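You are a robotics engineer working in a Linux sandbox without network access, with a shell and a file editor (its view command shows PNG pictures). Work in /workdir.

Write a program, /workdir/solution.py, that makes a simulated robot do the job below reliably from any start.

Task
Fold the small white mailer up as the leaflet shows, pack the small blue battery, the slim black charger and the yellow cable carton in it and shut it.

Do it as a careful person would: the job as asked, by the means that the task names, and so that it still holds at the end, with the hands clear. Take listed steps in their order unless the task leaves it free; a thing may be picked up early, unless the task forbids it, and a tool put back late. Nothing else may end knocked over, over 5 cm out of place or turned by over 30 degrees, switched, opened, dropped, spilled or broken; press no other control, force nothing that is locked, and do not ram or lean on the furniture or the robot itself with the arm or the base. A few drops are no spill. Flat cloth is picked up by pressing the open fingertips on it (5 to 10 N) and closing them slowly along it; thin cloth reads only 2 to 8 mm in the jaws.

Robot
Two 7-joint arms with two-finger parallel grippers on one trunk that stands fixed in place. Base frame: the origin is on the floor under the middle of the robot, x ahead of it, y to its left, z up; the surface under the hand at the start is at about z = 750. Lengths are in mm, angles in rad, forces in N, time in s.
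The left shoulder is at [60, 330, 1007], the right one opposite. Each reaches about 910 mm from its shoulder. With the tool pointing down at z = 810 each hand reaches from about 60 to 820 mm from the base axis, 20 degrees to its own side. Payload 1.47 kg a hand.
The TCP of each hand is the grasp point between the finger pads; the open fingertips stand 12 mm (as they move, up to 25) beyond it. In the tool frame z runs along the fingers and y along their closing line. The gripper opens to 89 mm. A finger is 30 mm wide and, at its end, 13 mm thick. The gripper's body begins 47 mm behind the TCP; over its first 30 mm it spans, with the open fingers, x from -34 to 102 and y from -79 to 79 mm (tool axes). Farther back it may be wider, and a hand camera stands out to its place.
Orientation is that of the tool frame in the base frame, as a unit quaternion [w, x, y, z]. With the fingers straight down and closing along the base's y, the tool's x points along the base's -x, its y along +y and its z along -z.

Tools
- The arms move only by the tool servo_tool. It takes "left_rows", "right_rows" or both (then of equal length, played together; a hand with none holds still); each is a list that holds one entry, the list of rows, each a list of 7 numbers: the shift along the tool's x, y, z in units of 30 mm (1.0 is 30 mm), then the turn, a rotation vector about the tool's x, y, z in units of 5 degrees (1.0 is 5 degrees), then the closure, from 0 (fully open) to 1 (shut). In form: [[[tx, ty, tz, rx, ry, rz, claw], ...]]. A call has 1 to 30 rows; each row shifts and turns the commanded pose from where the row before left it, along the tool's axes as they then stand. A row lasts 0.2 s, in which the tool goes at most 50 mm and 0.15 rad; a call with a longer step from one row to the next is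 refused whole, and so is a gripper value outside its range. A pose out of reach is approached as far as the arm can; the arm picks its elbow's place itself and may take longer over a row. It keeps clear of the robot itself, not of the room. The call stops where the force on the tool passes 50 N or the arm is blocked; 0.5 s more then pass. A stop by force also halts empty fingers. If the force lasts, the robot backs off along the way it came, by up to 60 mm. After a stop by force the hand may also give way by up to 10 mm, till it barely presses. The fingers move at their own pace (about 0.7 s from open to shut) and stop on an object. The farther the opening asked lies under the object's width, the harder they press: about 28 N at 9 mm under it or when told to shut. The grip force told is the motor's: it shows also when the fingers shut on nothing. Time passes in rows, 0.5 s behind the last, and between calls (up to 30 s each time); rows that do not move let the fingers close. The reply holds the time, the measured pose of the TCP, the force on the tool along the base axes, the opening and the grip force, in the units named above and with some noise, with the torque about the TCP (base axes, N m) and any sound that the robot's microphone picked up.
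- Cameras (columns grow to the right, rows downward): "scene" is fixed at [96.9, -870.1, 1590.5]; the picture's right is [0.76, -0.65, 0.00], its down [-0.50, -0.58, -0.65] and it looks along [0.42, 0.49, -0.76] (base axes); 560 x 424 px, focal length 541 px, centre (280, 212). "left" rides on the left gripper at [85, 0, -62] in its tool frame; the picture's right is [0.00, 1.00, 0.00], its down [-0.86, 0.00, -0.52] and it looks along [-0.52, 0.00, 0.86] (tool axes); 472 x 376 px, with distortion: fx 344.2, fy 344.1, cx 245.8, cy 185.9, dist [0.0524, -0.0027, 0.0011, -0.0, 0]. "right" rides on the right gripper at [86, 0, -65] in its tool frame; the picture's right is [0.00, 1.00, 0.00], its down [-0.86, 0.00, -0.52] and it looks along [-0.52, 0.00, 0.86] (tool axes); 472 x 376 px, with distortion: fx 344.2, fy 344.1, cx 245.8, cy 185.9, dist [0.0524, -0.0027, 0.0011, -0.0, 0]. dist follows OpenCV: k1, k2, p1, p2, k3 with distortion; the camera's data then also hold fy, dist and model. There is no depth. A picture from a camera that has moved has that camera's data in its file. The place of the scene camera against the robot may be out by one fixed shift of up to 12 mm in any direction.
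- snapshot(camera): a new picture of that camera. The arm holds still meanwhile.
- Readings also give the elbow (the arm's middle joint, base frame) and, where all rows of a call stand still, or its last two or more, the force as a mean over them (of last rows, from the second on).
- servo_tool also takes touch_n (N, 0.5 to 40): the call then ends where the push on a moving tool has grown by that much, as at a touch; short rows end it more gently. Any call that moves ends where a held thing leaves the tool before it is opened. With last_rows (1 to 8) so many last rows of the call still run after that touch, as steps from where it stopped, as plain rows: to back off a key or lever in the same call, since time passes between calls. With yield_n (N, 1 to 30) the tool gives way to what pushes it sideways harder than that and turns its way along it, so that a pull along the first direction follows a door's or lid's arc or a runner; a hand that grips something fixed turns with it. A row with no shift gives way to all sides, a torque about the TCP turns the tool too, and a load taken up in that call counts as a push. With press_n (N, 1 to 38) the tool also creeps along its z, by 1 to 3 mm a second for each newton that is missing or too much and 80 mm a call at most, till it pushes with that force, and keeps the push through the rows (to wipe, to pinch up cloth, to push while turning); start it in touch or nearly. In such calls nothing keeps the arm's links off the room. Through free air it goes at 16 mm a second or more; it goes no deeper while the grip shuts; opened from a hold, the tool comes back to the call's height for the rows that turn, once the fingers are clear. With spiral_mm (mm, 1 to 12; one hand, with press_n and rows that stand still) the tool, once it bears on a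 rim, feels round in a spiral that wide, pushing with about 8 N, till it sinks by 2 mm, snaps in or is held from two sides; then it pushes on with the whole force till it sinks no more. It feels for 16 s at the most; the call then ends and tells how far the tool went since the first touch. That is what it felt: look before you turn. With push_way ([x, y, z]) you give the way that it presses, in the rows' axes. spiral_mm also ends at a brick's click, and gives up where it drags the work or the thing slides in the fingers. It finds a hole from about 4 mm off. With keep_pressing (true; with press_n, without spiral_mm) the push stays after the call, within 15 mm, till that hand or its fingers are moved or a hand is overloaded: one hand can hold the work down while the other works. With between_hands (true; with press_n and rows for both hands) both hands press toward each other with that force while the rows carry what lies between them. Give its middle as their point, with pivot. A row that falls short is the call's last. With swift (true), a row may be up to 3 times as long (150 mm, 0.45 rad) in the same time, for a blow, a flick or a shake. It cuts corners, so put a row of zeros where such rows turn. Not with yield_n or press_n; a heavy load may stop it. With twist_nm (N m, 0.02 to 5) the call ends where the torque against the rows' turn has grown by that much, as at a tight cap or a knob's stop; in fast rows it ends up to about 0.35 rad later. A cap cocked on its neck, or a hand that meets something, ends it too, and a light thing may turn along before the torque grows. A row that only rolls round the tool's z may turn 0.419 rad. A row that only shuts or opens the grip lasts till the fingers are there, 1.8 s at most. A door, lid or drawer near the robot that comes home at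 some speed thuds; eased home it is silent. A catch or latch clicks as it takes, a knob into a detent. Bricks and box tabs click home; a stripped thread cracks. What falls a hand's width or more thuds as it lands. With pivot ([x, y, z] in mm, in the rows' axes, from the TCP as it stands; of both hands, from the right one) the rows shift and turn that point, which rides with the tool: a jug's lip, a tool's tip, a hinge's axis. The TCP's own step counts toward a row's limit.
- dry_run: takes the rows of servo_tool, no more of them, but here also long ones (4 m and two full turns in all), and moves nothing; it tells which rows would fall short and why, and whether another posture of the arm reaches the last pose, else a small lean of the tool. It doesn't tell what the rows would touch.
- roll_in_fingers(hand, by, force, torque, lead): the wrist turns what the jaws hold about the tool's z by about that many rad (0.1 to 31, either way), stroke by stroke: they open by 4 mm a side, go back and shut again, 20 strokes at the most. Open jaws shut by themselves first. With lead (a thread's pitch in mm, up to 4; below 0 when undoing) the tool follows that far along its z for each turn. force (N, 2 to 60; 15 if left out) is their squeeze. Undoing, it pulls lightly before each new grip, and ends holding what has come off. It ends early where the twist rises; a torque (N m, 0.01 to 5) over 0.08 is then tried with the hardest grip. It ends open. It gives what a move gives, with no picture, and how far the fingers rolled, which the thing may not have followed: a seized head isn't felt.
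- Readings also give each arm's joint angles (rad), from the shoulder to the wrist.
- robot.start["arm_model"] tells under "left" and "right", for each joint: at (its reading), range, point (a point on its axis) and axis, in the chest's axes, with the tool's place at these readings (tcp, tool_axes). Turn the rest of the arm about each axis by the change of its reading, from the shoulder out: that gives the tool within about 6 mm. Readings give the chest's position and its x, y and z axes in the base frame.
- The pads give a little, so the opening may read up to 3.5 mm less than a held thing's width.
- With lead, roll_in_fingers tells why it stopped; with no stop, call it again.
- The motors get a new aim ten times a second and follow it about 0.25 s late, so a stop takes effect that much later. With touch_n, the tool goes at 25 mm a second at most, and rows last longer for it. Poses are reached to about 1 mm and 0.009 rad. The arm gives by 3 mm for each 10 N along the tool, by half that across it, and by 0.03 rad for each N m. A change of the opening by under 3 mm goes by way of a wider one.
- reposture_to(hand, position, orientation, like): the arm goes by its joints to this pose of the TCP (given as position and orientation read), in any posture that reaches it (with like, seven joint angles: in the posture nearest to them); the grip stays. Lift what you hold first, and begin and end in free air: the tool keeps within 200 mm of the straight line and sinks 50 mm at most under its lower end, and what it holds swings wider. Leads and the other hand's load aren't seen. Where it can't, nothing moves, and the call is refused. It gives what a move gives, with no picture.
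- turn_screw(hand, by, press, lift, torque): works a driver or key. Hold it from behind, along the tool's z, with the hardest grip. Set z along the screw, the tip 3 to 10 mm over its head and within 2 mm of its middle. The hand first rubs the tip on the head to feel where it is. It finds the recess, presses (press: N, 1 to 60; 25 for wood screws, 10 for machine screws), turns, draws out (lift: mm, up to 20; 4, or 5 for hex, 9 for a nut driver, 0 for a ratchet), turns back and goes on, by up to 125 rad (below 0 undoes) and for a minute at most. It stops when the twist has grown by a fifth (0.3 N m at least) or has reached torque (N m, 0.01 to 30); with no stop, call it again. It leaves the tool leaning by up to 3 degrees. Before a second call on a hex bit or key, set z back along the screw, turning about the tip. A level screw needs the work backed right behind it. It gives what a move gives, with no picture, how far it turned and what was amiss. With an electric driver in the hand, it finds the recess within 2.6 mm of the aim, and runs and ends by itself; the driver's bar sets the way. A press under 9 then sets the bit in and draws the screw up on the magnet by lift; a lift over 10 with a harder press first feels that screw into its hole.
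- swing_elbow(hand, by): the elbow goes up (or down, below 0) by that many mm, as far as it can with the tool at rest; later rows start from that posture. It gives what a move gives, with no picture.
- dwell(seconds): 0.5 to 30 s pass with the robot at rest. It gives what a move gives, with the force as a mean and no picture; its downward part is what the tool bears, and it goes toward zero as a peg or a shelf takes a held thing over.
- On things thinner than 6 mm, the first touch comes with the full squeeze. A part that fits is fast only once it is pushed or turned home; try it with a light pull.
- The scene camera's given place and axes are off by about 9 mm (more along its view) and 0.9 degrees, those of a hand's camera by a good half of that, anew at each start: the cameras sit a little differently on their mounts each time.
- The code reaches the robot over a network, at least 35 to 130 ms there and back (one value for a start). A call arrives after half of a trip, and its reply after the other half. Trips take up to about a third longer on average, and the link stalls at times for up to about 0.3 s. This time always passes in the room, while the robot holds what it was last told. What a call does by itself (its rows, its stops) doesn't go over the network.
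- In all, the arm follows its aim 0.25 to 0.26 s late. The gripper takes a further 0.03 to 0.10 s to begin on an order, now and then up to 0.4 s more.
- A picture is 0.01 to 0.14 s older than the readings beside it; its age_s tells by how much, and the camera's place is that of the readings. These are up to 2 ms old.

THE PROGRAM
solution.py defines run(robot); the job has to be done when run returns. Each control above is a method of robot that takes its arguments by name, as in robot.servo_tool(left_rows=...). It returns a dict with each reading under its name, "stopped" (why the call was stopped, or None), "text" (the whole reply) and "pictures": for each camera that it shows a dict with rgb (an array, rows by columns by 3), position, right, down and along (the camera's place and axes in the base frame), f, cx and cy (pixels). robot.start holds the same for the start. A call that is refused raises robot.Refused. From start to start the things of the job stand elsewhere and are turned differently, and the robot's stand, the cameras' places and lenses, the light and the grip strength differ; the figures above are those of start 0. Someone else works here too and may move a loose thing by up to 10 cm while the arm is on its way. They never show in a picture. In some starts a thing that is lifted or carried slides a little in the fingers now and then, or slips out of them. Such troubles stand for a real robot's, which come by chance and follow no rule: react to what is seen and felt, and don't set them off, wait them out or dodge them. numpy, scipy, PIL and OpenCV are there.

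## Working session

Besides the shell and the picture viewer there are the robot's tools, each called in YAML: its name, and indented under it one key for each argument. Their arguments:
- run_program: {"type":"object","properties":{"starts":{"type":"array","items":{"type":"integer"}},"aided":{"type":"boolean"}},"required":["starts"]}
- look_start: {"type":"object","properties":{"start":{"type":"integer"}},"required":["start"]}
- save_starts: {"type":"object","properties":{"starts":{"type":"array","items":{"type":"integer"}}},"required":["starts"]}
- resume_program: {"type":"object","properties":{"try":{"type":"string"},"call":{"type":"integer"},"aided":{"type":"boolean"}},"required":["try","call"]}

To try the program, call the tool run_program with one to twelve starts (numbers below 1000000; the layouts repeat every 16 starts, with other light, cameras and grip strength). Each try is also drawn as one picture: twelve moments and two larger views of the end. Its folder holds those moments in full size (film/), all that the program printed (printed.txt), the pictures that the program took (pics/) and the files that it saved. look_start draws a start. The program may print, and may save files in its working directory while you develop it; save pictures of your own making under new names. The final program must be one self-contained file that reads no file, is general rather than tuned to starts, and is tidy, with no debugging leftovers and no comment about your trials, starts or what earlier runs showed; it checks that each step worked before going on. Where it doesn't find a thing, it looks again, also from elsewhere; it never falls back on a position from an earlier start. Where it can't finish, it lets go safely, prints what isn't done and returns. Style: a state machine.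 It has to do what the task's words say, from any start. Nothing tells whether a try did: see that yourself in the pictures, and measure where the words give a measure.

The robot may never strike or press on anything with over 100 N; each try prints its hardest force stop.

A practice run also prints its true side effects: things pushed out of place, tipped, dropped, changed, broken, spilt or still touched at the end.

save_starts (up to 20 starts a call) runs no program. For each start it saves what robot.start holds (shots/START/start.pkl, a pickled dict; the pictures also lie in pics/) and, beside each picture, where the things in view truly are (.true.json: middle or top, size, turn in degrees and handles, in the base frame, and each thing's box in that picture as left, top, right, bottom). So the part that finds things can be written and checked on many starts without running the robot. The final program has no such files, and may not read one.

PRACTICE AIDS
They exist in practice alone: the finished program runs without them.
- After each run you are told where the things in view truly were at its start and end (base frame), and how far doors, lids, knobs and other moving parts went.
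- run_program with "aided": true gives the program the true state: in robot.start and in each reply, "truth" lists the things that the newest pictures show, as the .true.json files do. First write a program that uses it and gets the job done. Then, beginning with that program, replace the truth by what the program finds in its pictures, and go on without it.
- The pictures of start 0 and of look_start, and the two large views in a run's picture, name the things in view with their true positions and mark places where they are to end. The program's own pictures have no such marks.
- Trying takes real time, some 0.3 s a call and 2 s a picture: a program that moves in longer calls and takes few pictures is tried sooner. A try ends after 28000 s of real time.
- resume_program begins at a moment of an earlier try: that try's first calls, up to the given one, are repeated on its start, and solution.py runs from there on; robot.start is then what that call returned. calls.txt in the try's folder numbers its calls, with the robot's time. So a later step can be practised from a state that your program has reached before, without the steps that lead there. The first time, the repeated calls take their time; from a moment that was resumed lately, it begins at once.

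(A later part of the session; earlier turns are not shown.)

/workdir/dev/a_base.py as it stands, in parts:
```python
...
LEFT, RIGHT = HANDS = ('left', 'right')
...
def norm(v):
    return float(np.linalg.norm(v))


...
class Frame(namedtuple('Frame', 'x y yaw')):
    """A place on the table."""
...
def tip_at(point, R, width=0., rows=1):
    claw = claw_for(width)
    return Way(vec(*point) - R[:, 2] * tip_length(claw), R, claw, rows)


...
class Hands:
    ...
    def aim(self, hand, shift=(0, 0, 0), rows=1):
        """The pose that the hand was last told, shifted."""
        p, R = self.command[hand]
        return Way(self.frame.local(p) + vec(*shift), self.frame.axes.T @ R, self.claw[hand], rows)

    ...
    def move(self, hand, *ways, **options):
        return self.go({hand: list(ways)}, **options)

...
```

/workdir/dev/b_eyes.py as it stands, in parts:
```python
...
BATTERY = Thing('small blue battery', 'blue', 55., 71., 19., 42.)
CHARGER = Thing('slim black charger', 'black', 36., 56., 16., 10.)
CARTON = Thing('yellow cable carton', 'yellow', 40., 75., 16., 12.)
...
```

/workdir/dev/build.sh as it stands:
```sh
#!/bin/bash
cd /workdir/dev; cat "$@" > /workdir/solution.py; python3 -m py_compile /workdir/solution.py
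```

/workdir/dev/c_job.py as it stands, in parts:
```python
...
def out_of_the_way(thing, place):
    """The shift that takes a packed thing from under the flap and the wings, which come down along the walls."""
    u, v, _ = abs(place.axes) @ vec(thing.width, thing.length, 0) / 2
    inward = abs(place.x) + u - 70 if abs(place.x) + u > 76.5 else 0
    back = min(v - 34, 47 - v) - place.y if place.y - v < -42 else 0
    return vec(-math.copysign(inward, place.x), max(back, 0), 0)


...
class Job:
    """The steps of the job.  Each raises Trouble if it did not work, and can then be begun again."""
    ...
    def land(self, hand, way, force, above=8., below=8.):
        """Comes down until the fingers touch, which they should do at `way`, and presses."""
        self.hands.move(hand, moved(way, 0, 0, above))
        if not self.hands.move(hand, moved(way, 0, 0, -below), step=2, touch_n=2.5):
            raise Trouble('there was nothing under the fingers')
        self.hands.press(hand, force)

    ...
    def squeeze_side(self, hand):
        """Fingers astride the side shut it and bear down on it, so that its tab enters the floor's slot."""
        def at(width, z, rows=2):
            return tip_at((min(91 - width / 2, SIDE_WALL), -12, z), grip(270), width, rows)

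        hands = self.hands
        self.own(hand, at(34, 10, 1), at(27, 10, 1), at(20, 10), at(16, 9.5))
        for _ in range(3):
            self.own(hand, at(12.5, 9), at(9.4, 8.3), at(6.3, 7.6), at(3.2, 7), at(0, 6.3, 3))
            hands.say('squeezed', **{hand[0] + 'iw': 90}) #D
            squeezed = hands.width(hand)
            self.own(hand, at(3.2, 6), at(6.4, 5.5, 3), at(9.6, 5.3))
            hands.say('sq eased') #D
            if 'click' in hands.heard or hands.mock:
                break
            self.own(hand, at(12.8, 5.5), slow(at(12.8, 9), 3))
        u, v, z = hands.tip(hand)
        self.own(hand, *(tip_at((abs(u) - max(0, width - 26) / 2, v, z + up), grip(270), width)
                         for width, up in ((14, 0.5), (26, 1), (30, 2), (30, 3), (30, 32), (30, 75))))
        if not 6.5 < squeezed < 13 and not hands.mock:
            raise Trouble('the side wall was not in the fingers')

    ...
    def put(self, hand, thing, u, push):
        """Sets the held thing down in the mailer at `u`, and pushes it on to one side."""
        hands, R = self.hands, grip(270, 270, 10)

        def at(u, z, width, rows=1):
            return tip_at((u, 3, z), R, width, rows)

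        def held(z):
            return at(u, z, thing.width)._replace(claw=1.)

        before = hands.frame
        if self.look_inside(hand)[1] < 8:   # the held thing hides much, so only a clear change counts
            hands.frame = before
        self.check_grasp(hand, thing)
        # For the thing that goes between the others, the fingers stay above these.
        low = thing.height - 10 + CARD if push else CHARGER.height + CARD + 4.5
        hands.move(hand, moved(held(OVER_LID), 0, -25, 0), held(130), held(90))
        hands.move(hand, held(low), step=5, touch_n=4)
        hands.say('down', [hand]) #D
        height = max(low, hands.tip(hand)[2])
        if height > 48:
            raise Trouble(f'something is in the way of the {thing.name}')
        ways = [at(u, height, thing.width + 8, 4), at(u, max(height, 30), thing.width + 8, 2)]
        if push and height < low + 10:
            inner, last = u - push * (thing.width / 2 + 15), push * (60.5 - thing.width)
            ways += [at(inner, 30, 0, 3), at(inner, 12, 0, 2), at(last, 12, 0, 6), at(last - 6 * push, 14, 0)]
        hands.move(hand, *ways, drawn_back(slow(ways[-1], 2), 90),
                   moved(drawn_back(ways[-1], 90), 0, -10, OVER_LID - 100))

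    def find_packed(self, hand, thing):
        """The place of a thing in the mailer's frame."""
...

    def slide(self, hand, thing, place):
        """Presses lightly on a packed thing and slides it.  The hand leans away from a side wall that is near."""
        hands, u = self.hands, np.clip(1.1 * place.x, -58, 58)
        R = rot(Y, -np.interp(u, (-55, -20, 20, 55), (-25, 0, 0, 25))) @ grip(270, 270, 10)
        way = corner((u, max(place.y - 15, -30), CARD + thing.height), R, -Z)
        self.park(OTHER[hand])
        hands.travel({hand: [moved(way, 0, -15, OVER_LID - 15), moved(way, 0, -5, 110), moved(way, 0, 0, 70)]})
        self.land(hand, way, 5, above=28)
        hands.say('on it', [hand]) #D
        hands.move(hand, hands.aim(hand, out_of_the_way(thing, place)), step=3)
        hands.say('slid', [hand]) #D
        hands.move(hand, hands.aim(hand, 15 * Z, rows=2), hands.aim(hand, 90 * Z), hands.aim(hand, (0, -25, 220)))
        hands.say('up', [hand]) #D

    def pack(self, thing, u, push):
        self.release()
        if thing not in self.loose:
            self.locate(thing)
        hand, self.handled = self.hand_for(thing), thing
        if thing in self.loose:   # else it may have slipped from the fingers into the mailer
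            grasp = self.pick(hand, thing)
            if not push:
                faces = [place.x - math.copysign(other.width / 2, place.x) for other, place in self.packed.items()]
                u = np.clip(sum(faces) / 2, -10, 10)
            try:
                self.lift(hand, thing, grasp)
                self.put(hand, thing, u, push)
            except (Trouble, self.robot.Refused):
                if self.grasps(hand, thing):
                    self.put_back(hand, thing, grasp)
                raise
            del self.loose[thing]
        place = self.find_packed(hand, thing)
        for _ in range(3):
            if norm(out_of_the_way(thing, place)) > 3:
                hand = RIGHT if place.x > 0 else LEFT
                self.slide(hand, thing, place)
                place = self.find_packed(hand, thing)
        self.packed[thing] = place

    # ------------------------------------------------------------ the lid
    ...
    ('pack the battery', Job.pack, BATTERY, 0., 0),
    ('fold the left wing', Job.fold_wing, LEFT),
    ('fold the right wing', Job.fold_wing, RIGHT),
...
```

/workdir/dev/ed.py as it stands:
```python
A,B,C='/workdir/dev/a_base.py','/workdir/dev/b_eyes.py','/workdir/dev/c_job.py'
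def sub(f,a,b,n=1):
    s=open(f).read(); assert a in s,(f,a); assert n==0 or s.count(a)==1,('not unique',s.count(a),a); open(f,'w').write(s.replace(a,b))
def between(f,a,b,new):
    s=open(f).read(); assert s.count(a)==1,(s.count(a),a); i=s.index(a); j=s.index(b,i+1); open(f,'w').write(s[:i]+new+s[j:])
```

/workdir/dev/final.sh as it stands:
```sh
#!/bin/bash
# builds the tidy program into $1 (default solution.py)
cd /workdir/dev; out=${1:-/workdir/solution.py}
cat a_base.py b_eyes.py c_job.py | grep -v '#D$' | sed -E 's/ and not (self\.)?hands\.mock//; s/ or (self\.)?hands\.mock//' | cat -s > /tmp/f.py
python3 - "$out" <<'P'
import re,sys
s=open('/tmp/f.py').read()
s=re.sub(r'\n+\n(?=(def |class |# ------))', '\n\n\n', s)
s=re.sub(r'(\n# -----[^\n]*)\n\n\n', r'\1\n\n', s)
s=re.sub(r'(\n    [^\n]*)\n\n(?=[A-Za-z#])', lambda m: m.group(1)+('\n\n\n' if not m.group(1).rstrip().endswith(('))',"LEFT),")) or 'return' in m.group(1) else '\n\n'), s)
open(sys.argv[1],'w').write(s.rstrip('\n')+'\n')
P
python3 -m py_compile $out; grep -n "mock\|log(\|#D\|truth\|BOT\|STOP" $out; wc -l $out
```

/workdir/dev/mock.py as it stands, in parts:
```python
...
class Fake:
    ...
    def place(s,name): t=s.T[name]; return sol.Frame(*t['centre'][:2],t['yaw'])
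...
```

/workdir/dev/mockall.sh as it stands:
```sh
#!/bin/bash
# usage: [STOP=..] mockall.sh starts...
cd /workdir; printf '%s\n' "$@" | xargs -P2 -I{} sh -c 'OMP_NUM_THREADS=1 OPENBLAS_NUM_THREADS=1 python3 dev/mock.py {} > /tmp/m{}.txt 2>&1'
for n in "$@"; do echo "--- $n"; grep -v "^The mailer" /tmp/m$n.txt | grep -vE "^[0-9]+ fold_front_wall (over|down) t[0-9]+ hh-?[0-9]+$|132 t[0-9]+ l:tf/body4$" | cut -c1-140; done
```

```bash
cd /workdir && PYTHONPATH=dev python3 - <<'E'
from ed import *
sub(C, '''        for _ in range(3):
            if norm(out_of_the_way(thing, place)) > 3:
''', '''        for force in (1.5, 1., 4.):   # under a hard press the mailer may go along, under a light one the fingers slip
            if norm(out_of_the_way(thing, place)) > 3:
''')
sub(C, "self.slide(hand, thing, place)", "self.slide(hand, thing, place, force)")
sub(C, "def slide(self, hand, thing, place):", "def slide(self, hand, thing, place, force):")
sub(C, '"""Presses lightly on a packed thing and slides it.', '"""Presses on a packed thing and slides it.')
sub(C, "self.land(hand, way, 5, above=28)", "self.land(hand, way, 3, above=28)")
sub(C, "hands.move(hand, hands.aim(hand, out_of_the_way(thing, place)), step=3)",
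       "hands.move(hand, hands.aim(hand, rows=6), hands.aim(hand, out_of_the_way(thing, place)), step=2, press_n=force)")
sub(C, "abs(place.x) + u - 70 if abs(place.x) + u > 76.5 else 0", "abs(place.x) + u - 69 if abs(place.x) + u > 74.5 else 0")
E
dev/final.sh dev/final_v9.py; awk 'length>120' dev/final_v9.py; python3 dev/lint.py dev/final_v9.py; grep -n "^STOP" dev/*.py | head -2
dev/build.sh a_base.py b_eyes.py c_job.py && python3 - <<'E'
s=open('solution.py').read()
a="tip_at((u, 3, z), R, width, rows)"; assert a in s
s=s.replace(a,"tip_at((u, VV[thing], z), R, width, rows)")
a="push * (60.5 - thing.width)"; assert a in s
s=s.replace(a,"push * (UU[thing] - thing.width)")
s+='''
import random
STOP = 'fold the left wing'
VV = {CHARGER: -22, CARTON: -12, BATTERY: -13}
UU = {CHARGER: random.choice([60.5, 69]), CARTON: random.choice([60.5, 69, 69]), BATTERY: 0}
print([VV[t] for t in VV], [UU[t] for t in UU])
'''
open('solution.py','w').write(s)
E
python3 -c "import ast;ast.parse(open('/workdir/solution.py').read())"
```

```text
dev/a_base.py:18:STOP = None #D
dev/a_base_swing.py:18:STOP = None #D
Traceback (most recent call last):
  File "<stdin>", line 6, in <module>
FileNotFoundError: [Errno 2] No such file or directory: 'dev/final_v9.py'
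[Errno 2] No such file or directory: 'dev/final_v9.py'grep: dev/final_v9.py: No such file or directory
wc: dev/final_v9.py: No such file or directory
awk: fatal: cannot open file `dev/final_v9.py' for reading: No such file or directory
Traceback (most recent call last):
  File "/workdir/dev/lint.py", line 3, in <module>
    src=open(sys.argv[1]).read(); t=ast.parse(src)
        ~~~~^^^^^^^^^^^^^
FileNotFoundError: [Errno 2] No such file or directory: 'dev/final_v9.py'
```

run_program:
  starts: [252,259,264,258]

```text
start 252: the program ran to its end; ended at 711 s after 353 calls; force stops 0; side effects: none; picture: runs/113_start252/film.png
truly, at the start (base frame, mm): small white mailer middle [432.0, 64.0, 751.0], turned -77.0 degrees; small blue battery middle [669.0, 242.0, 759.0], turned 46.0 degrees; small white mailer inside top [436.0, 65.0, 753.0], turned -77.0 degrees; slim black charger middle [610.0, -81.0, 758.0], turned 92.0 degrees; yellow cable carton middle [590.0, -194.0, 758.0], turned -111.0 degrees; small white mailer left outer wall middle [405.0, 181.0, 751.0], turned to -0.0 degrees (shut 90.0, open 0.0); small white mailer left wall top middle [398.0, 215.0, 751.0], turned to -0.0 degrees (shut 90.0, open 0.0); small white mailer left back ear middle [488.0, 187.0, 751.0], turned to 0.0 degrees (shut 90.0, open 0.0); small white mailer left inner wall middle [390.0, 248.0, 751.0], turned to -0.0 degrees (shut 90.0, open 0.0); small white mailer left front ear middle [329.0, 151.0, 751.0], turned to -0.0 degrees (shut 90.0, open 0.0); small white mailer back wall middle [513.0, 82.0, 751.0], turned to -0.0 degrees (shut 90.0, open 0.0); small white mailer left lid wing middle [570.0, 198.0, 751.0], turned to 0.0 degrees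 (shut 90.0, open 0.0); small white mailer front wall middle [351.0, 45.0, 751.0], turned to 0.0 degrees (shut 90.0, open 0.0); small white mailer lid middle [592.0, 100.0, 751.0], turned to -0.0 degrees (shut 90.0, open 0.0); small white mailer right front ear middle [376.0, -59.0, 751.0], turned to -0.0 degrees (shut 90.0, open 0.0); small white mailer right inner wall middle [474.0, -120.0, 751.0], turned to -0.0 degrees (shut 90.0, open 0.0)
truly, at the end (base frame, mm): small white mailer middle [401.0, 51.0, 751.0], turned -89.0 degrees; small blue battery middle [405.0, 51.0, 762.0], turned 95.0 degrees; small white mailer inside top [405.0, 51.0, 753.0], turned -89.0 degrees; slim black charger middle [394.0, 104.0, 761.0], turned -89.0 degrees; yellow cable carton middle [395.0, -7.0, 761.0], turned 91.0 degrees; small white mailer tuck flap middle [465.0, 52.0, 942.0], turned to 1.0 degrees (shut 90.0, open 0.0); small white mailer lid middle [461.0, 52.0, 864.0], turned to 0.7 degrees (shut 90.0, open 0.0); small white mailer left lid wing middle [460.0, 152.0, 864.0], turned to 1.2 degrees (shut 90.0, open 0.0); small white mailer right lid wing middle [462.0, -48.0, 864.0], turned to 0.4 degrees (shut 90.0, open 0.0); small white mailer left wall top middle [401.0, 136.0, 815.0], turned to 88.7 degrees (shut 90.0, open 0.0); small white mailer right wall top middle [402.0, -34.0, 814.0], turned to 94.1 degrees (shut 90.0, open 0.0); small white mailer back wall middle [455.0, 52.0, 783.0], turned to 85.6 degrees (shut 90.0, open 0.0); small white mailer front wall middle [348.0, 51.0, 783.0], turned to 85.7 degrees (shut 90.0, open 0.0); small white mailer left inner wall middle [401.0, 133.0, 784.0], turned to 90.6 degrees (shut 90.0, open 0.0); small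 white mailer left back ear middle [432.0, 137.0, 783.0], turned to 89.4 degrees (shut 90.0, open 0.0); small white mailer right inner wall middle [402.0, -30.0, 783.0], turned to 85.2 degrees (shut 90.0, open 0.0)
truly, parts that move: small white mailer left outer wall turns from 90 (shut) to 0 (open) degrees: -0 at the start, -0 to 90.7 on the way, 89.5 at the end; small white mailer left wall top turns from 90 (shut) to 0 (open) degrees: -0 at the start, -0 to 97.3 on the way, 88.7 at the end; small white mailer left back ear turns from 90 (shut) to 0 (open) degrees: 0 at the start, -41.7 to 172 on the way, 89.4 at the end; small white mailer left inner wall turns from 90 (shut) to 0 (open) degrees: -0 at the start, -0 to 100.6 on the way, 90.6 at the end; small white mailer left front ear turns from 90 (shut) to 0 (open) degrees: -0 at the start, -37.5 to 172 on the way, 89.4 at the end; small white mailer back wall turns from 90 (shut) to 0 (open) degrees: -0 at the start, -0 to 152.8 on the way, 85.6 at the end; small white mailer left lid wing turns from 90 (shut) to 0 (open) degrees: 0 at the start, 0 to 1.4 on the way, 1.2 at the end; small white mailer front wall turns from 90 (shut) to 0 (open) degrees: 0 at the start, 0 to 150 on the way, 85.7 at the end
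[-22, -12, -13] [60.5, 69, 0]
Trouble in "pack the cable carton": the yellow cable carton is not in the fingers

start 259: the program ran to its end; ended at 635 s after 318 calls; force stops 0; side effects: none; picture: runs/113_start259/film.png
truly, at the start (base frame, mm): small white mailer middle [473.0, -58.0, 751.0], turned -69.0 degrees; small blue battery middle [569.0, 198.0, 759.0], turned -42.0 degrees; small white mailer inside top [477.0, -56.0, 753.0], turned -69.0 degrees; slim black charger middle [677.0, -167.0, 758.0], turned -6.0 degrees; yellow cable carton middle [684.0, -325.0, 758.0], turned -42.0 degrees; small white mailer right inner wall middle [542.0, -233.0, 751.0], turned to -0.0 degrees (shut 90.0, open 0.0); small white mailer right wall top middle [530.0, -202.0, 751.0], turned to -0.0 degrees (shut 90.0, open 0.0); small white mailer left inner wall middle [404.0, 118.0, 751.0], turned to -0.0 degrees (shut 90.0, open 0.0); small white mailer left wall top middle [417.0, 87.0, 751.0], turned to -0.0 degrees (shut 90.0, open 0.0); small white mailer right outer wall middle [517.0, -169.0, 751.0], turned to -0.0 degrees (shut 90.0, open 0.0); small white mailer left outer wall middle [429.0, 54.0, 751.0], turned to -0.0 degrees (shut 90.0, open 0.0); small white mailer left back ear middle [510.0, 72.0, 751.0], turned to 0.0 degrees (shut 90.0, open 0.0); mailer leaflet middle [601.0, -613.0, 883.0], turned -95.0 degrees; small white mailer right front ear middle [436.0, -188.0, 751.0], turned to -0.0 degrees (shut 90.0, open 0.0); small white mailer right back ear middle [588.0, -128.0, 751.0], turned to 0.0 degrees (shut 90.0, open 0.0); small white mailer left front ear middle [358.0, 13.0, 751.0], turned to -0.0 degrees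 (shut 90.0, open 0.0)
truly, at the end (base frame, mm): small white mailer middle [382.0, -45.0, 751.0], turned -90.0 degrees; small blue battery middle [378.0, -47.0, 762.0], turned 91.0 degrees; small white mailer inside top [386.0, -45.0, 753.0], turned -90.0 degrees; slim black charger middle [372.0, 5.0, 761.0], turned 91.0 degrees; yellow cable carton middle [373.0, -102.0, 761.0], turned -90.0 degrees; small white mailer tuck flap middle [447.0, -45.0, 942.0], turned to 1.0 degrees (shut 90.0, open 0.0); small white mailer lid middle [442.0, -45.0, 864.0], turned to 0.7 degrees (shut 90.0, open 0.0); small white mailer left lid wing middle [441.0, 55.0, 864.0], turned to 1.2 degrees (shut 90.0, open 0.0); small white mailer right lid wing middle [442.0, -145.0, 864.0], turned to 0.3 degrees (shut 90.0, open 0.0); small white mailer left wall top middle [381.0, 40.0, 815.0], turned to 87.3 degrees (shut 90.0, open 0.0); small white mailer right wall top middle [382.0, -130.0, 814.0], turned to 93.0 degrees (shut 90.0, open 0.0); small white mailer back wall middle [436.0, -45.0, 783.0], turned to 85.4 degrees (shut 90.0, open 0.0); small white mailer front wall middle [328.0, -45.0, 783.0], turned to 85.6 degrees (shut 90.0, open 0.0); small white mailer left inner wall middle [381.0, 37.0, 784.0], turned to 92.0 degrees (shut 90.0, open 0.0); small white mailer right inner wall middle [382.0, -126.0, 783.0], turned to 86.3 degrees (shut 90.0, open 0.0); small white mailer left back ear middle [413.0, 40.0, 783.0], turned to 89.4 degrees (shut 90.0, open 0.0)
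truly, parts that move: small white mailer right inner wall turns from 90 (shut) to 0 (open) degrees: -0 at the start, -0 to 106.6 on the way, 86.3 at the end; small white mailer right wall top turns from 90 (shut) to 0 (open) degrees: -0 at the start, -1 to 96.2 on the way, 93 at the end; small white mailer left inner wall turns from 90 (shut) to 0 (open) degrees: -0 at the start, -0 to 108.6 on the way, 92 at the end; small white mailer left wall top turns from 90 (shut) to 0 (open) degrees: -0 at the start, -0 to 96.3 on the way, 87.3 at the end; small white mailer right outer wall turns from 90 (shut) to 0 (open) degrees: -0 at the start, -0.1 to 90.8 on the way, 89.5 at the end; small white mailer left outer wall turns from 90 (shut) to 0 (open) degrees: -0 at the start, -0 to 90.7 on the way, 89.5 at the end; small white mailer left back ear turns from 90 (shut) to 0 (open) degrees: 0 at the start, -38.4 to 172 on the way, 89.4 at the end; small white mailer right front ear turns from 90 (shut) to 0 (open) degrees: -0 at the start, -0.4 to 172 on the way, 89.4 at the end
[-22, -12, -13] [60.5, 69, 0]

start 264: the program ran to its end; ended at 686 s after 334 calls; force stops 0; side effects: none; picture: runs/113_start264/film.png
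truly, at the start (base frame, mm): small white mailer middle [484.0, 35.0, 751.0], turned -89.0 degrees; small blue battery middle [651.0, 280.0, 759.0], turned -34.0 degrees; small white mailer inside top [488.0, 35.0, 753.0], turned -89.0 degrees; slim black charger middle [575.0, -246.0, 758.0], turned 107.0 degrees; yellow cable carton middle [587.0, -321.0, 758.0], turned -111.0 degrees; small white mailer right inner wall middle [486.0, -154.0, 751.0], turned to 0.0 degrees (shut 90.0, open 0.0); small white mailer right wall top middle [485.0, -120.0, 751.0], turned to -0.0 degrees (shut 90.0, open 0.0); small white mailer right front ear middle [403.0, -74.0, 751.0], turned to -0.0 degrees (shut 90.0, open 0.0); small white mailer right outer wall middle [485.0, -85.0, 751.0], turned to -0.0 degrees (shut 90.0, open 0.0); small white mailer left front ear middle [401.0, 141.0, 751.0], turned to -0.0 degrees (shut 90.0, open 0.0); small white mailer front wall middle [401.0, 34.0, 751.0], turned to 0.0 degrees (shut 90.0, open 0.0); small white mailer left outer wall middle [482.0, 155.0, 751.0], turned to -0.0 degrees (shut 90.0, open 0.0); small white mailer right back ear middle [566.0, -72.0, 751.0], turned to 0.0 degrees (shut 90.0, open 0.0); small white mailer left wall top middle [482.0, 190.0, 751.0], turned to -0.0 degrees (shut 90.0, open 0.0); small white mailer left inner wall middle [481.0, 224.0, 751.0], turned to 0.0 degrees (shut 90.0, open 0.0); small white mailer left back ear middle [564.0, 143.0, 751.0], turned to 0.0 degrees (shut 90.0, open 0.0)
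truly, at the end (base frame, mm): small white mailer middle [405.0, 15.0, 751.0], turned -90.0 degrees; small blue battery middle [399.0, 15.0, 762.0], turned -91.0 degrees; small white mailer inside top [409.0, 15.0, 753.0], turned -90.0 degrees; slim black charger middle [397.0, 66.0, 761.0], turned -89.0 degrees; yellow cable carton middle [401.0, -40.0, 761.0], turned -90.0 degrees; small white mailer tuck flap middle [469.0, 16.0, 942.0], turned to 1.0 degrees (shut 90.0, open 0.0); small white mailer lid middle [465.0, 16.0, 864.0], turned to 0.7 degrees (shut 90.0, open 0.0); small white mailer right lid wing middle [465.0, -84.0, 864.0], turned to 0.1 degrees (shut 90.0, open 0.0); small white mailer left lid wing middle [464.0, 116.0, 864.0], turned to 1.2 degrees (shut 90.0, open 0.0); small white mailer right wall top middle [405.0, -70.0, 814.0], turned to 93.3 degrees (shut 90.0, open 0.0); small white mailer left wall top middle [405.0, 101.0, 814.0], turned to 90.6 degrees (shut 90.0, open 0.0); small white mailer back wall middle [459.0, 16.0, 783.0], turned to 85.5 degrees (shut 90.0, open 0.0); small white mailer front wall middle [351.0, 15.0, 783.0], turned to 85.4 degrees (shut 90.0, open 0.0); small white mailer left inner wall middle [405.0, 97.0, 784.0], turned to 88.8 degrees (shut 90.0, open 0.0); small white mailer right inner wall middle [405.0, -66.0, 783.0], turned to 86.1 degrees (shut 90.0, open 0.0); small white mailer right back ear middle [437.0, -70.0, 783.0], turned to 89.4 degrees (shut 90.0, open 0.0)
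truly, parts that move: small white mailer right inner wall turns from 90 (shut) to 0 (open) degrees: 0 at the start, -0.1 to 108.2 on the way, 86.1 at the end; small white mailer right wall top turns from 90 (shut) to 0 (open) degrees: -0 at the start, -1 to 95.6 on the way, 93.3 at the end; small white mailer right front ear turns from 90 (shut) to 0 (open) degrees: -0 at the start, -30.4 to 172 on the way, 89.4 at the end; small white mailer right outer wall turns from 90 (shut) to 0 (open) degrees: -0 at the start, -0.2 to 90.7 on the way, 89.5 at the end; small white mailer left front ear turns from 90 (shut) to 0 (open) degrees: -0 at the start, -30.4 to 172 on the way, 89.4 at the end; small white mailer front wall turns from 90 (shut) to 0 (open) degrees: 0 at the start, 0 to 148 on the way, 85.4 at the end; small white mailer left outer wall turns from 90 (shut) to 0 (open) degrees: -0 at the start, -0 to 90.7 on the way, 89.5 at the end; small white mailer right back ear turns from 90 (shut) to 0 (open) degrees: 0 at the start, -42.6 to 172 on the way, 89.4 at the end
[-22, -12, -13] [69, 69, 0]

start 258: the program ran to its end; ended at 664 s after 342 calls; force stops 0; side effects: none; picture: runs/113_start258/film.png
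truly, at the start (base frame, mm): small white mailer middle [385.0, 43.0, 751.0], turned -105.0 degrees; small blue battery middle [581.0, 199.0, 759.0], turned 66.0 degrees; small white mailer inside top [389.0, 42.0, 753.0], turned -105.0 degrees; slim black charger middle [581.0, -183.0, 758.0], turned 5.0 degrees; yellow cable carton middle [589.0, -277.0, 758.0], turned 8.0 degrees; small white mailer left outer wall middle [415.0, 159.0, 751.0], turned to -0.0 degrees (shut 90.0, open 0.0); small white mailer left wall top middle [424.0, 192.0, 751.0], turned to -0.0 degrees (shut 90.0, open 0.0); small white mailer left inner wall middle [433.0, 225.0, 751.0], turned to -0.0 degrees (shut 90.0, open 0.0); small white mailer left back ear middle [491.0, 126.0, 751.0], turned to 0.0 degrees (shut 90.0, open 0.0); small white mailer right inner wall middle [337.0, -140.0, 751.0], turned to -0.0 degrees (shut 90.0, open 0.0); small white mailer left front ear middle [333.0, 167.0, 751.0], turned to -0.0 degrees (shut 90.0, open 0.0); small white mailer right wall top middle [346.0, -107.0, 751.0], turned to -0.0 degrees (shut 90.0, open 0.0); small white mailer right back ear middle [437.0, -82.0, 751.0], turned to 0.0 degrees (shut 90.0, open 0.0); small white mailer right outer wall middle [355.0, -73.0, 751.0], turned to -0.0 degrees (shut 90.0, open 0.0); small white mailer back wall middle [466.0, 22.0, 751.0], turned to -0.0 degrees (shut 90.0, open 0.0); small white mailer right lid wing middle [519.0, -96.0, 751.0], turned to 0.0 degrees (shut 90.0, open 0.0)
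truly, at the end (base frame, mm): small white mailer middle [373.0, 31.0, 751.0], turned -89.0 degrees; small blue battery middle [375.0, 31.0, 762.0], turned -90.0 degrees; small white mailer inside top [377.0, 31.0, 753.0], turned -89.0 degrees; slim black charger middle [366.0, 83.0, 761.0], turned 91.0 degrees; yellow cable carton middle [370.0, -24.0, 761.0], turned 91.0 degrees; small white mailer tuck flap middle [438.0, 33.0, 942.0], turned to 1.0 degrees (shut 90.0, open 0.0); small white mailer lid middle [433.0, 33.0, 864.0], turned to 0.6 degrees (shut 90.0, open 0.0); small white mailer left lid wing middle [430.0, 133.0, 864.0], turned to 1.2 degrees (shut 90.0, open 0.0); small white mailer right lid wing middle [435.0, -68.0, 864.0], turned to 0.0 degrees (shut 90.0, open 0.0); small white mailer left wall top middle [371.0, 117.0, 814.0], turned to 93.7 degrees (shut 90.0, open 0.0); small white mailer right wall top middle [374.0, -54.0, 814.0], turned to 93.9 degrees (shut 90.0, open 0.0); small white mailer back wall middle [427.0, 32.0, 783.0], turned to 85.4 degrees (shut 90.0, open 0.0); small white mailer front wall middle [319.0, 30.0, 783.0], turned to 85.4 degrees (shut 90.0, open 0.0); small white mailer left inner wall middle [371.0, 113.0, 783.0], turned to 85.6 degrees (shut 90.0, open 0.0); small white mailer left back ear middle [403.0, 117.0, 783.0], turned to 89.4 degrees (shut 90.0, open 0.0); small white mailer right inner wall middle [374.0, -50.0, 783.0], turned to 85.4 degrees (shut 90.0, open 0.0)
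truly, parts that move: small white mailer left outer wall turns from 90 (shut) to 0 (open) degrees: -0 at the start, -0 to 90.7 on the way, 89.5 at the end; small white mailer left wall top turns from 90 (shut) to 0 (open) degrees: -0 at the start, -0 to 96.4 on the way, 93.7 at the end; small white mailer left inner wall turns from 90 (shut) to 0 (open) degrees: -0 at the start, -0 to 109.1 on the way, 85.6 at the end; small white mailer left back ear turns from 90 (shut) to 0 (open) degrees: 0 at the start, -41 to 172 on the way, 89.4 at the end; small white mailer right inner wall turns from 90 (shut) to 0 (open) degrees: -0 at the start, -0.1 to 101.2 on the way, 85.4 at the end; small white mailer left front ear turns from 90 (shut) to 0 (open) degrees: -0 at the start, -41.5 to 172 on the way, 89.4 at the end; small white mailer right wall top turns from 90 (shut) to 0 (open) degrees: -0 at the start, -1 to 95.8 on the way, 93.9 at the end; small white mailer right back ear turns from 90 (shut) to 0 (open) degrees: 0 at the start, -41 to 172 on the way, 89.4 at the end
[-22, -12, -13] [69, 69, 0]
Trouble in "pack the charger": there was nothing under the fingers
```

```bash
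cd /workdir && cp dev/final_v8.py solution.py; for s in 252 259 264 258; do echo "--- $s"; grep -E "== pack|packed|on it|slid|ODD" runs/113_start$s/log.txt | sed -n '/== pack/,$p' | sed 's/ t=[0-9]*//; s/ cpu.*//; s/^\[[0-9]*\] //; s/packed//' | cut -c1-60 | paste -sd'|' | cut -c1-1300; done; cat dev/final.sh
```

```text
--- 252
== pack the charger| [-54. -22.   1.] 0.75 [394.6  49.  270.2]|on it l(-59 -17 24)F(-1 2 4) |slid l(-59 -2 25)F(1 0 -0) | [-54.  -8.  -0.] 0.79 [395.3  47.5 270.3]|== pack the cable carton|== pack the cable carton| [56. -7. -0.] 0.95 [394.8  48.6 270.1]|on it r(57 -4 24)F(-2 2 4) |slid r(51 6 25)F(-0 0 1) | [57. -7. -0.] 0.94 [396.4  49.8 270.2]|on it r(56 -8 25)F(-1 0 4) |slid r(48 2 25)F(0 -0 1) | [57. -8. -0.] 0.95 [397.2  50.  270.3]|on it r(58 -10 24)F(1 -2 6) |slid r(50 2 24)F(1 -3 6) | [57. -7. -0.] 0.95 [401.7  52.4 270.5]|== pack the battery| [  1. -13.   5.] 0.95 [402.7  50.9 270.7]|on it r(-1 -15 24)F(-2 -1 2) |slid r(0 2 24)F(0 -2 2) | [ 1. -9.  4.] 0.94 [401.9  52.7 270.5]|on it r(2 -10 24)F(1 -0 5) |slid r(4 1 24)F(1 1 1) | [ 1. -6.  6.] 0.93 [402.3  52.4 270.5]|on it r(-0 -5 24)F(-1 1 3) |slid r(-0 3 24)F(-0 -1 5) | [1. 2. 4.] 0.93 [401.7  52.2 270.5]
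--- 259
== pack the charger| [-57. -18.  -1.] 0.75 [373.1 -45.1 -90.2]|on it l(-57 -16 24)F(-2 2 5) |slid l(-51 -5 24)F(-0 -0 3) | [-51.  -9.   2.] 0.8 [372.4 -47.  -90.1]|== pack the cable carton| [ 58. -14.   0.] 0.95 [372.2 -46.7 -90. ]|on it r(57 -14 24)F(-1 1 2) |slid r(48 3 25)F(0 0 0) | [ 58. -13.  -0.] 0.93 [374.9 -45.3 -90. ]|on it r(58 -14 24)F(-1 0 2) |slid r(49 3 25)F(0 -0 0) | [ 56. -11.  -0.] 0.91 [375.4 -44.6 -89.8]|on it r(59 -12 24)F(-1 -1 4) |slid r(52 2 24)F(1 -2 4) | [ 57. -12.  -1.] 0.93 [381.7 -43.5 -89.5]|== pack the battery| [ 2. -7. -1.] 0.96 [381.5 -45.2 -89.4]|on it r(4 -7 24)F(-2 -0 3) |slid r(6 2 24)F(-0 -0 -0) | [ 2. -5. -1.] 0.92 [381.8 -43.7 -89.4]
--- 264
== pack the charger| [-61. -14.  -3.] 0.76 [397.9  14.8 -89.9]|on it l(-57 -14 24)F(-0 0 3) |slid l(-46 -5 25)F(-1 -1 4) | [-52.  -7.  -0.] 0.92 [399.8  14.2 -89.8]|== pack the cable carton| [ 58. -11.  -0.] 0.94 [397.4  13.8 -89.7]|on it r(57 -12 24)F(1 1 3) |slid r(46 2 24)F(1 -0 3) | [ 57. -10.  -0.] 0.94 [400.   15.2 -89.6]|on it r(57 -10 25)F(0 0 0) |slid r(49 4 24)F(1 -1 4) | [ 56. -10.  -1.] 0.92 [401.1  15.5 -89.4]|on it r(57 -11 25)F(0 0 3) |slid r(50 2 24)F(1 -2 5) | [ 54. -10.  -1.] 0.82 [403.5  16.1 -89.5]|== pack the battery| [ -1. -13.  -1.] 0.95 [404.7  15.1 -89.4]|on it l(-1 -13 24)F(-0 0 4) |slid l(-1 -0 24)F(1 -1 2) | [-0. -9. -1.] 0.96 [404.8  15.3 -89.4]|on it l(-1 -11 24)F(0 0 3) |slid l(-1 1 24)F(1 -1 3) | [ 1. -6. -1.] 0.96 [404.7  15.3 -89.4]
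--- 258
== pack the charger|== pack the charger| [-62. -18.  -3.] 0.68 [375.6  32.1 -90.3]|on it l(-57 -15 24)F(1 0 3) |slid l(-46 -2 25)F(-2 -1 4) | [-53.  -6.   0.] 0.91 [375.8  30.7 -90.2]|== pack the cable carton| [ 58. -11.   0.] 0.96 [374.   30.4 -90.1]|on it r(60 -12 25)F(1 -1 4) |slid r(52 3 24)F(0 -1 3) | [55. -6. -0.] 0.94 [375.5  30.9 -90. ]|on it r(57 -6 24)F(1 -2 4) |slid r(52 5 25)F(-0 0 0) | [54. -4. -0.] 0.96 [375.8  31.1 -89.9]|== pack the battery| [ -0. -15.  -1.] 0.95 [373.5  30.1 -88.6]|on it l(-1 -16 24)F(-0 0 3) |slid l(-2 2 24)F(-0 -1 0) | [ 1. -8. -1.] 0.96 [371.6  29.8 -88.6]|on it r(3 -11 25)F(0 1 2) |slid r(2 -1 24)F(-0 -1 2) | [-0. -7. -1.] 0.95 [372.2  31.6 -88.7]|on it l(0 -7 25)F(2 1 2) |slid l(0 1 24)F(-0 -2 5) | [ 1.  2. -1.] 0.96 [371.8  29.9 -88.6]
#!/bin/bash
# builds the tidy program into $1 (default solution.py)
cd /workdir/dev; out=${1:-/workdir/solution.py}
cat a_base.py b_eyes.py c_job.py | grep -v '#D$' | sed -E 's/ and not (self\.)?hands\.mock//; s/ or (self\.)?hands\.mock//' | cat -s > /tmp/f.py
python3 - "$out" <<'P'
import re,sys
s=open('/tmp/f.py').read()
s=re.sub(r'\n+\n(?=(def |class |# ------))', '\n\n\n', s)
s=re.sub(r'(\n# -----[^\n]*)\n\n\n', r'\1\n\n', s)
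s=re.sub(r'(\n    [^\n]*)\n\n(?=[A-Za-z#])', lambda m: m.group(1)+('\n\n\n' if not m.group(1).rstrip().endswith(('))',"LEFT),")) or 'return' in m.group(1) else '\n\n'), s)
open(sys.argv[1],'w').write(s.rstrip('\n')+'\n')
P
python3 -m py_compile $out; grep -n "mock\|log(\|#D\|truth\|BOT\|STOP" $out; wc -l $out
```

```bash
cd /workdir && PYTHONPATH=dev python3 - <<'E'
from ed import *
sub(C, '''        place = self.find_packed(hand, thing)
        for force in (1.5, 1., 4.):   # under a hard press the mailer may go along, under a light one the fingers slip
            if norm(out_of_the_way(thing, place)) > 3:
                hand = RIGHT if place.x > 0 else LEFT
                self.slide(hand, thing, place, force)
                place = self.find_packed(hand, thing)
        self.packed[thing] = place
''', '''        self.packed[thing] = self.find_packed(hand, thing)

    def make_room(self):
        """Slides those things aside that lie where the flap or a wing comes down."""
        while self.packed:
            thing, place = self.packed.popitem()
            if self.hands.mock: place = {BATTERY: Frame(0, -13, 2), CARTON: Frame(58, -12, 0), CHARGER: Frame(-62, -20, 1)}[thing] #D
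            for force in (5, 3, 4):   # pressed too hard it takes the mailer along, too lightly the fingers slip
                if norm(out_of_the_way(thing, place)) > 3:
                    hand = RIGHT if place.x > 0 else LEFT
                    self.slide(hand, thing, place, force)
                    place = self.find_packed(hand, thing)
''')
sub(C, "self.land(hand, way, 3, above=28)", "self.land(hand, way, force, above=28)")
sub(C, "hands.move(hand, hands.aim(hand, rows=6), hands.aim(hand, out_of_the_way(thing, place)), step=2, press_n=force)",
       "hands.move(hand, hands.aim(hand, out_of_the_way(thing, place)), step=3)")
sub(C, """    ('fold the left wing',""", """    ('make room for the lid', Job.make_room),
    ('fold the left wing',""")
E
grep -n "self.packed" dev/c_job.py | cut -c1-150
dev/build.sh a_base.py b_eyes.py c_job.py && time timeout 200 dev/mockall.sh 0 5 2>&1 | tail -30; dev/final.sh /workdir/dev/final_v9.py; awk 'length>120' dev/final_v9.py; python3 dev/lint.py dev/final_v9.py; diff dev/final_v8.py dev/final_v9.py
```

```text
172:        self.packed = {}     # where the others lie in the mailer
811:        shapes += tuple(thing for thing in (BATTERY, CHARGER, CARTON) if thing not in self.packed)
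1047:                faces = [place.x - math.copysign(other.width / 2, place.x) for other, place in self.packed.items()]
1057:        self.packed[thing] = self.find_packed(hand, thing)
1061:        while self.packed:
1062:            thing, place = self.packed.popitem()
126 raise_side turned t239 l:tf/knuckle5
156 raise_side turned t297 r:tf/knuckle5
157 roll_over opened t300 rj7=-175
182 drag dragged t343 ITEM6
211 lift  t403 ITEM8
224 lift  t435 ITEM2
243 land  t475 r:fw/body-4
244 land  t476 r:fw/body-4
245 land on it t477 r:fw/body-4
246 slide slid t479 r:fw/body-2
252 land  t491 l:fw/body-4
253 land  t492 l:fw/body-6
254 land on it t493 l:fw/body-6
255 slide slid t495 l:fw/body-5
--- 5
calls 297 t 588 swings 37 max j1,j3 {'left': [99.0, 100.0, 159.0], 'right': [71.0, 113.0, 159.0]}
22 fold_front_wall  t45 hh5
117 raise_side turned t232 l:tf/knuckle5
146 raise_side turned t290 r:tf/knuckle5
171 drag dragged t337 ITEM7
188 lift  t377 ITEM5
201 lift  t408 ITEM2
219 land  t447 r:fw/body-4
220 land  t448 r:fw/body-4
221 land on it t449 r:fw/body-4
222 slide slid t451 r:fw/body-2
228 land  t463 l:fw/body-4
229 land  t464 l:fw/body-6
230 land on it t465 l:fw/body-6
231 slide slid t467 l:fw/body-5
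1916 /workdir/dev/final_v9.py
906a907,914
> def out_of_the_way(thing, place):
>     """The shift that takes a packed thing from under the flap and the wings, which come down along the walls."""
>     u, v, _ = abs(place.axes) @ vec(thing.width, thing.length, 0) / 2
>     inward = abs(place.x) + u - 69 if abs(place.x) + u > 74.5 else 0
>     back = min(v - 34, 47 - v) - place.y if place.y - v < -42 else 0
>     return vec(-math.copysign(inward, place.x), max(back, 0), 0)
> 
> 
1733a1742,1761
>     def find_packed(self, hand, thing):
>         """The place of a thing in the mailer's frame."""
>         score, place = self.eyes.find_thing(self.look_inside(hand)[:1], thing, self.hands.frame, 70, packed=True)
>         frame = self.hands.frame
>         u, v, _ = frame.local(place.origin)
>         if score < 0.5 or abs(v) > CREASE - thing.width / 2 + 5:
>             raise Trouble(f'the {thing.name} is not to be seen in the mailer')
>         return Frame(u, v, wrap(2 * (place.yaw - frame.yaw)) / 2)
> 
>     def slide(self, hand, thing, place, force):
>         """Presses on a packed thing and slides it.  The hand leans away from a side wall that is near."""
>         hands, u = self.hands, np.clip(1.1 * place.x, -58, 58)
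>         R = rot(Y, -np.interp(u, (-55, -20, 20, 55), (-25, 0, 0, 25))) @ grip(270, 270, 10)
>         way = corner((u, max(place.y - 15, -30), CARD + thing.height), R, -Z)
>         self.park(OTHER[hand])
>         hands.travel({hand: [moved(way, 0, -15, OVER_LID - 15), moved(way, 0, -5, 110), moved(way, 0, 0, 70)]})
>         self.land(hand, way, force, above=28)
>         hands.move(hand, hands.aim(hand, out_of_the_way(thing, place)), step=3)
>         hands.move(hand, hands.aim(hand, 15 * Z, rows=2), hands.aim(hand, 90 * Z), hands.aim(hand, (0, -25, 220)))
> 
1752,1757c1780,1790
<         score, place = self.eyes.find_thing(self.look_inside(hand)[:1], thing, self.hands.frame, 70, packed=True)
<         frame = self.hands.frame
<         u, v, _ = frame.local(place.origin)
<         if score < 0.5 or abs(v) > CREASE - thing.width / 2 + 5:
<             raise Trouble(f'the {thing.name} is not to be seen in the mailer')
<         self.packed[thing] = Frame(u, v, wrap(2 * (place.yaw - frame.yaw)) / 2)
---
>         self.packed[thing] = self.find_packed(hand, thing)
> 
>     def make_room(self):
>         """Slides those things aside that lie where the flap or a wing comes down."""
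>         while self.packed:
>             thing, place = self.packed.popitem()
>             for force in (5, 3, 4):   # pressed too hard it takes the mailer along, too lightly the fingers slip
>                 if norm(out_of_the_way(thing, place)) > 3:
>                     hand = RIGHT if place.x > 0 else LEFT
>                     self.slide(hand, thing, place, force)
>                     place = self.find_packed(hand, thing)
1852a1886
>     ('make room for the lid', Job.make_room),
real	1m13.643s
user	2m17.477s
sys	0m0.219s
```

```bash
cd /workdir && cp dev/final_v9.py solution.py && cp dev/c_job.py dev/c_job_v9.py; grep -c "" solution.py; grep -n "open(\|truth\|mock" solution.py | head -3
```

```text
1916
```

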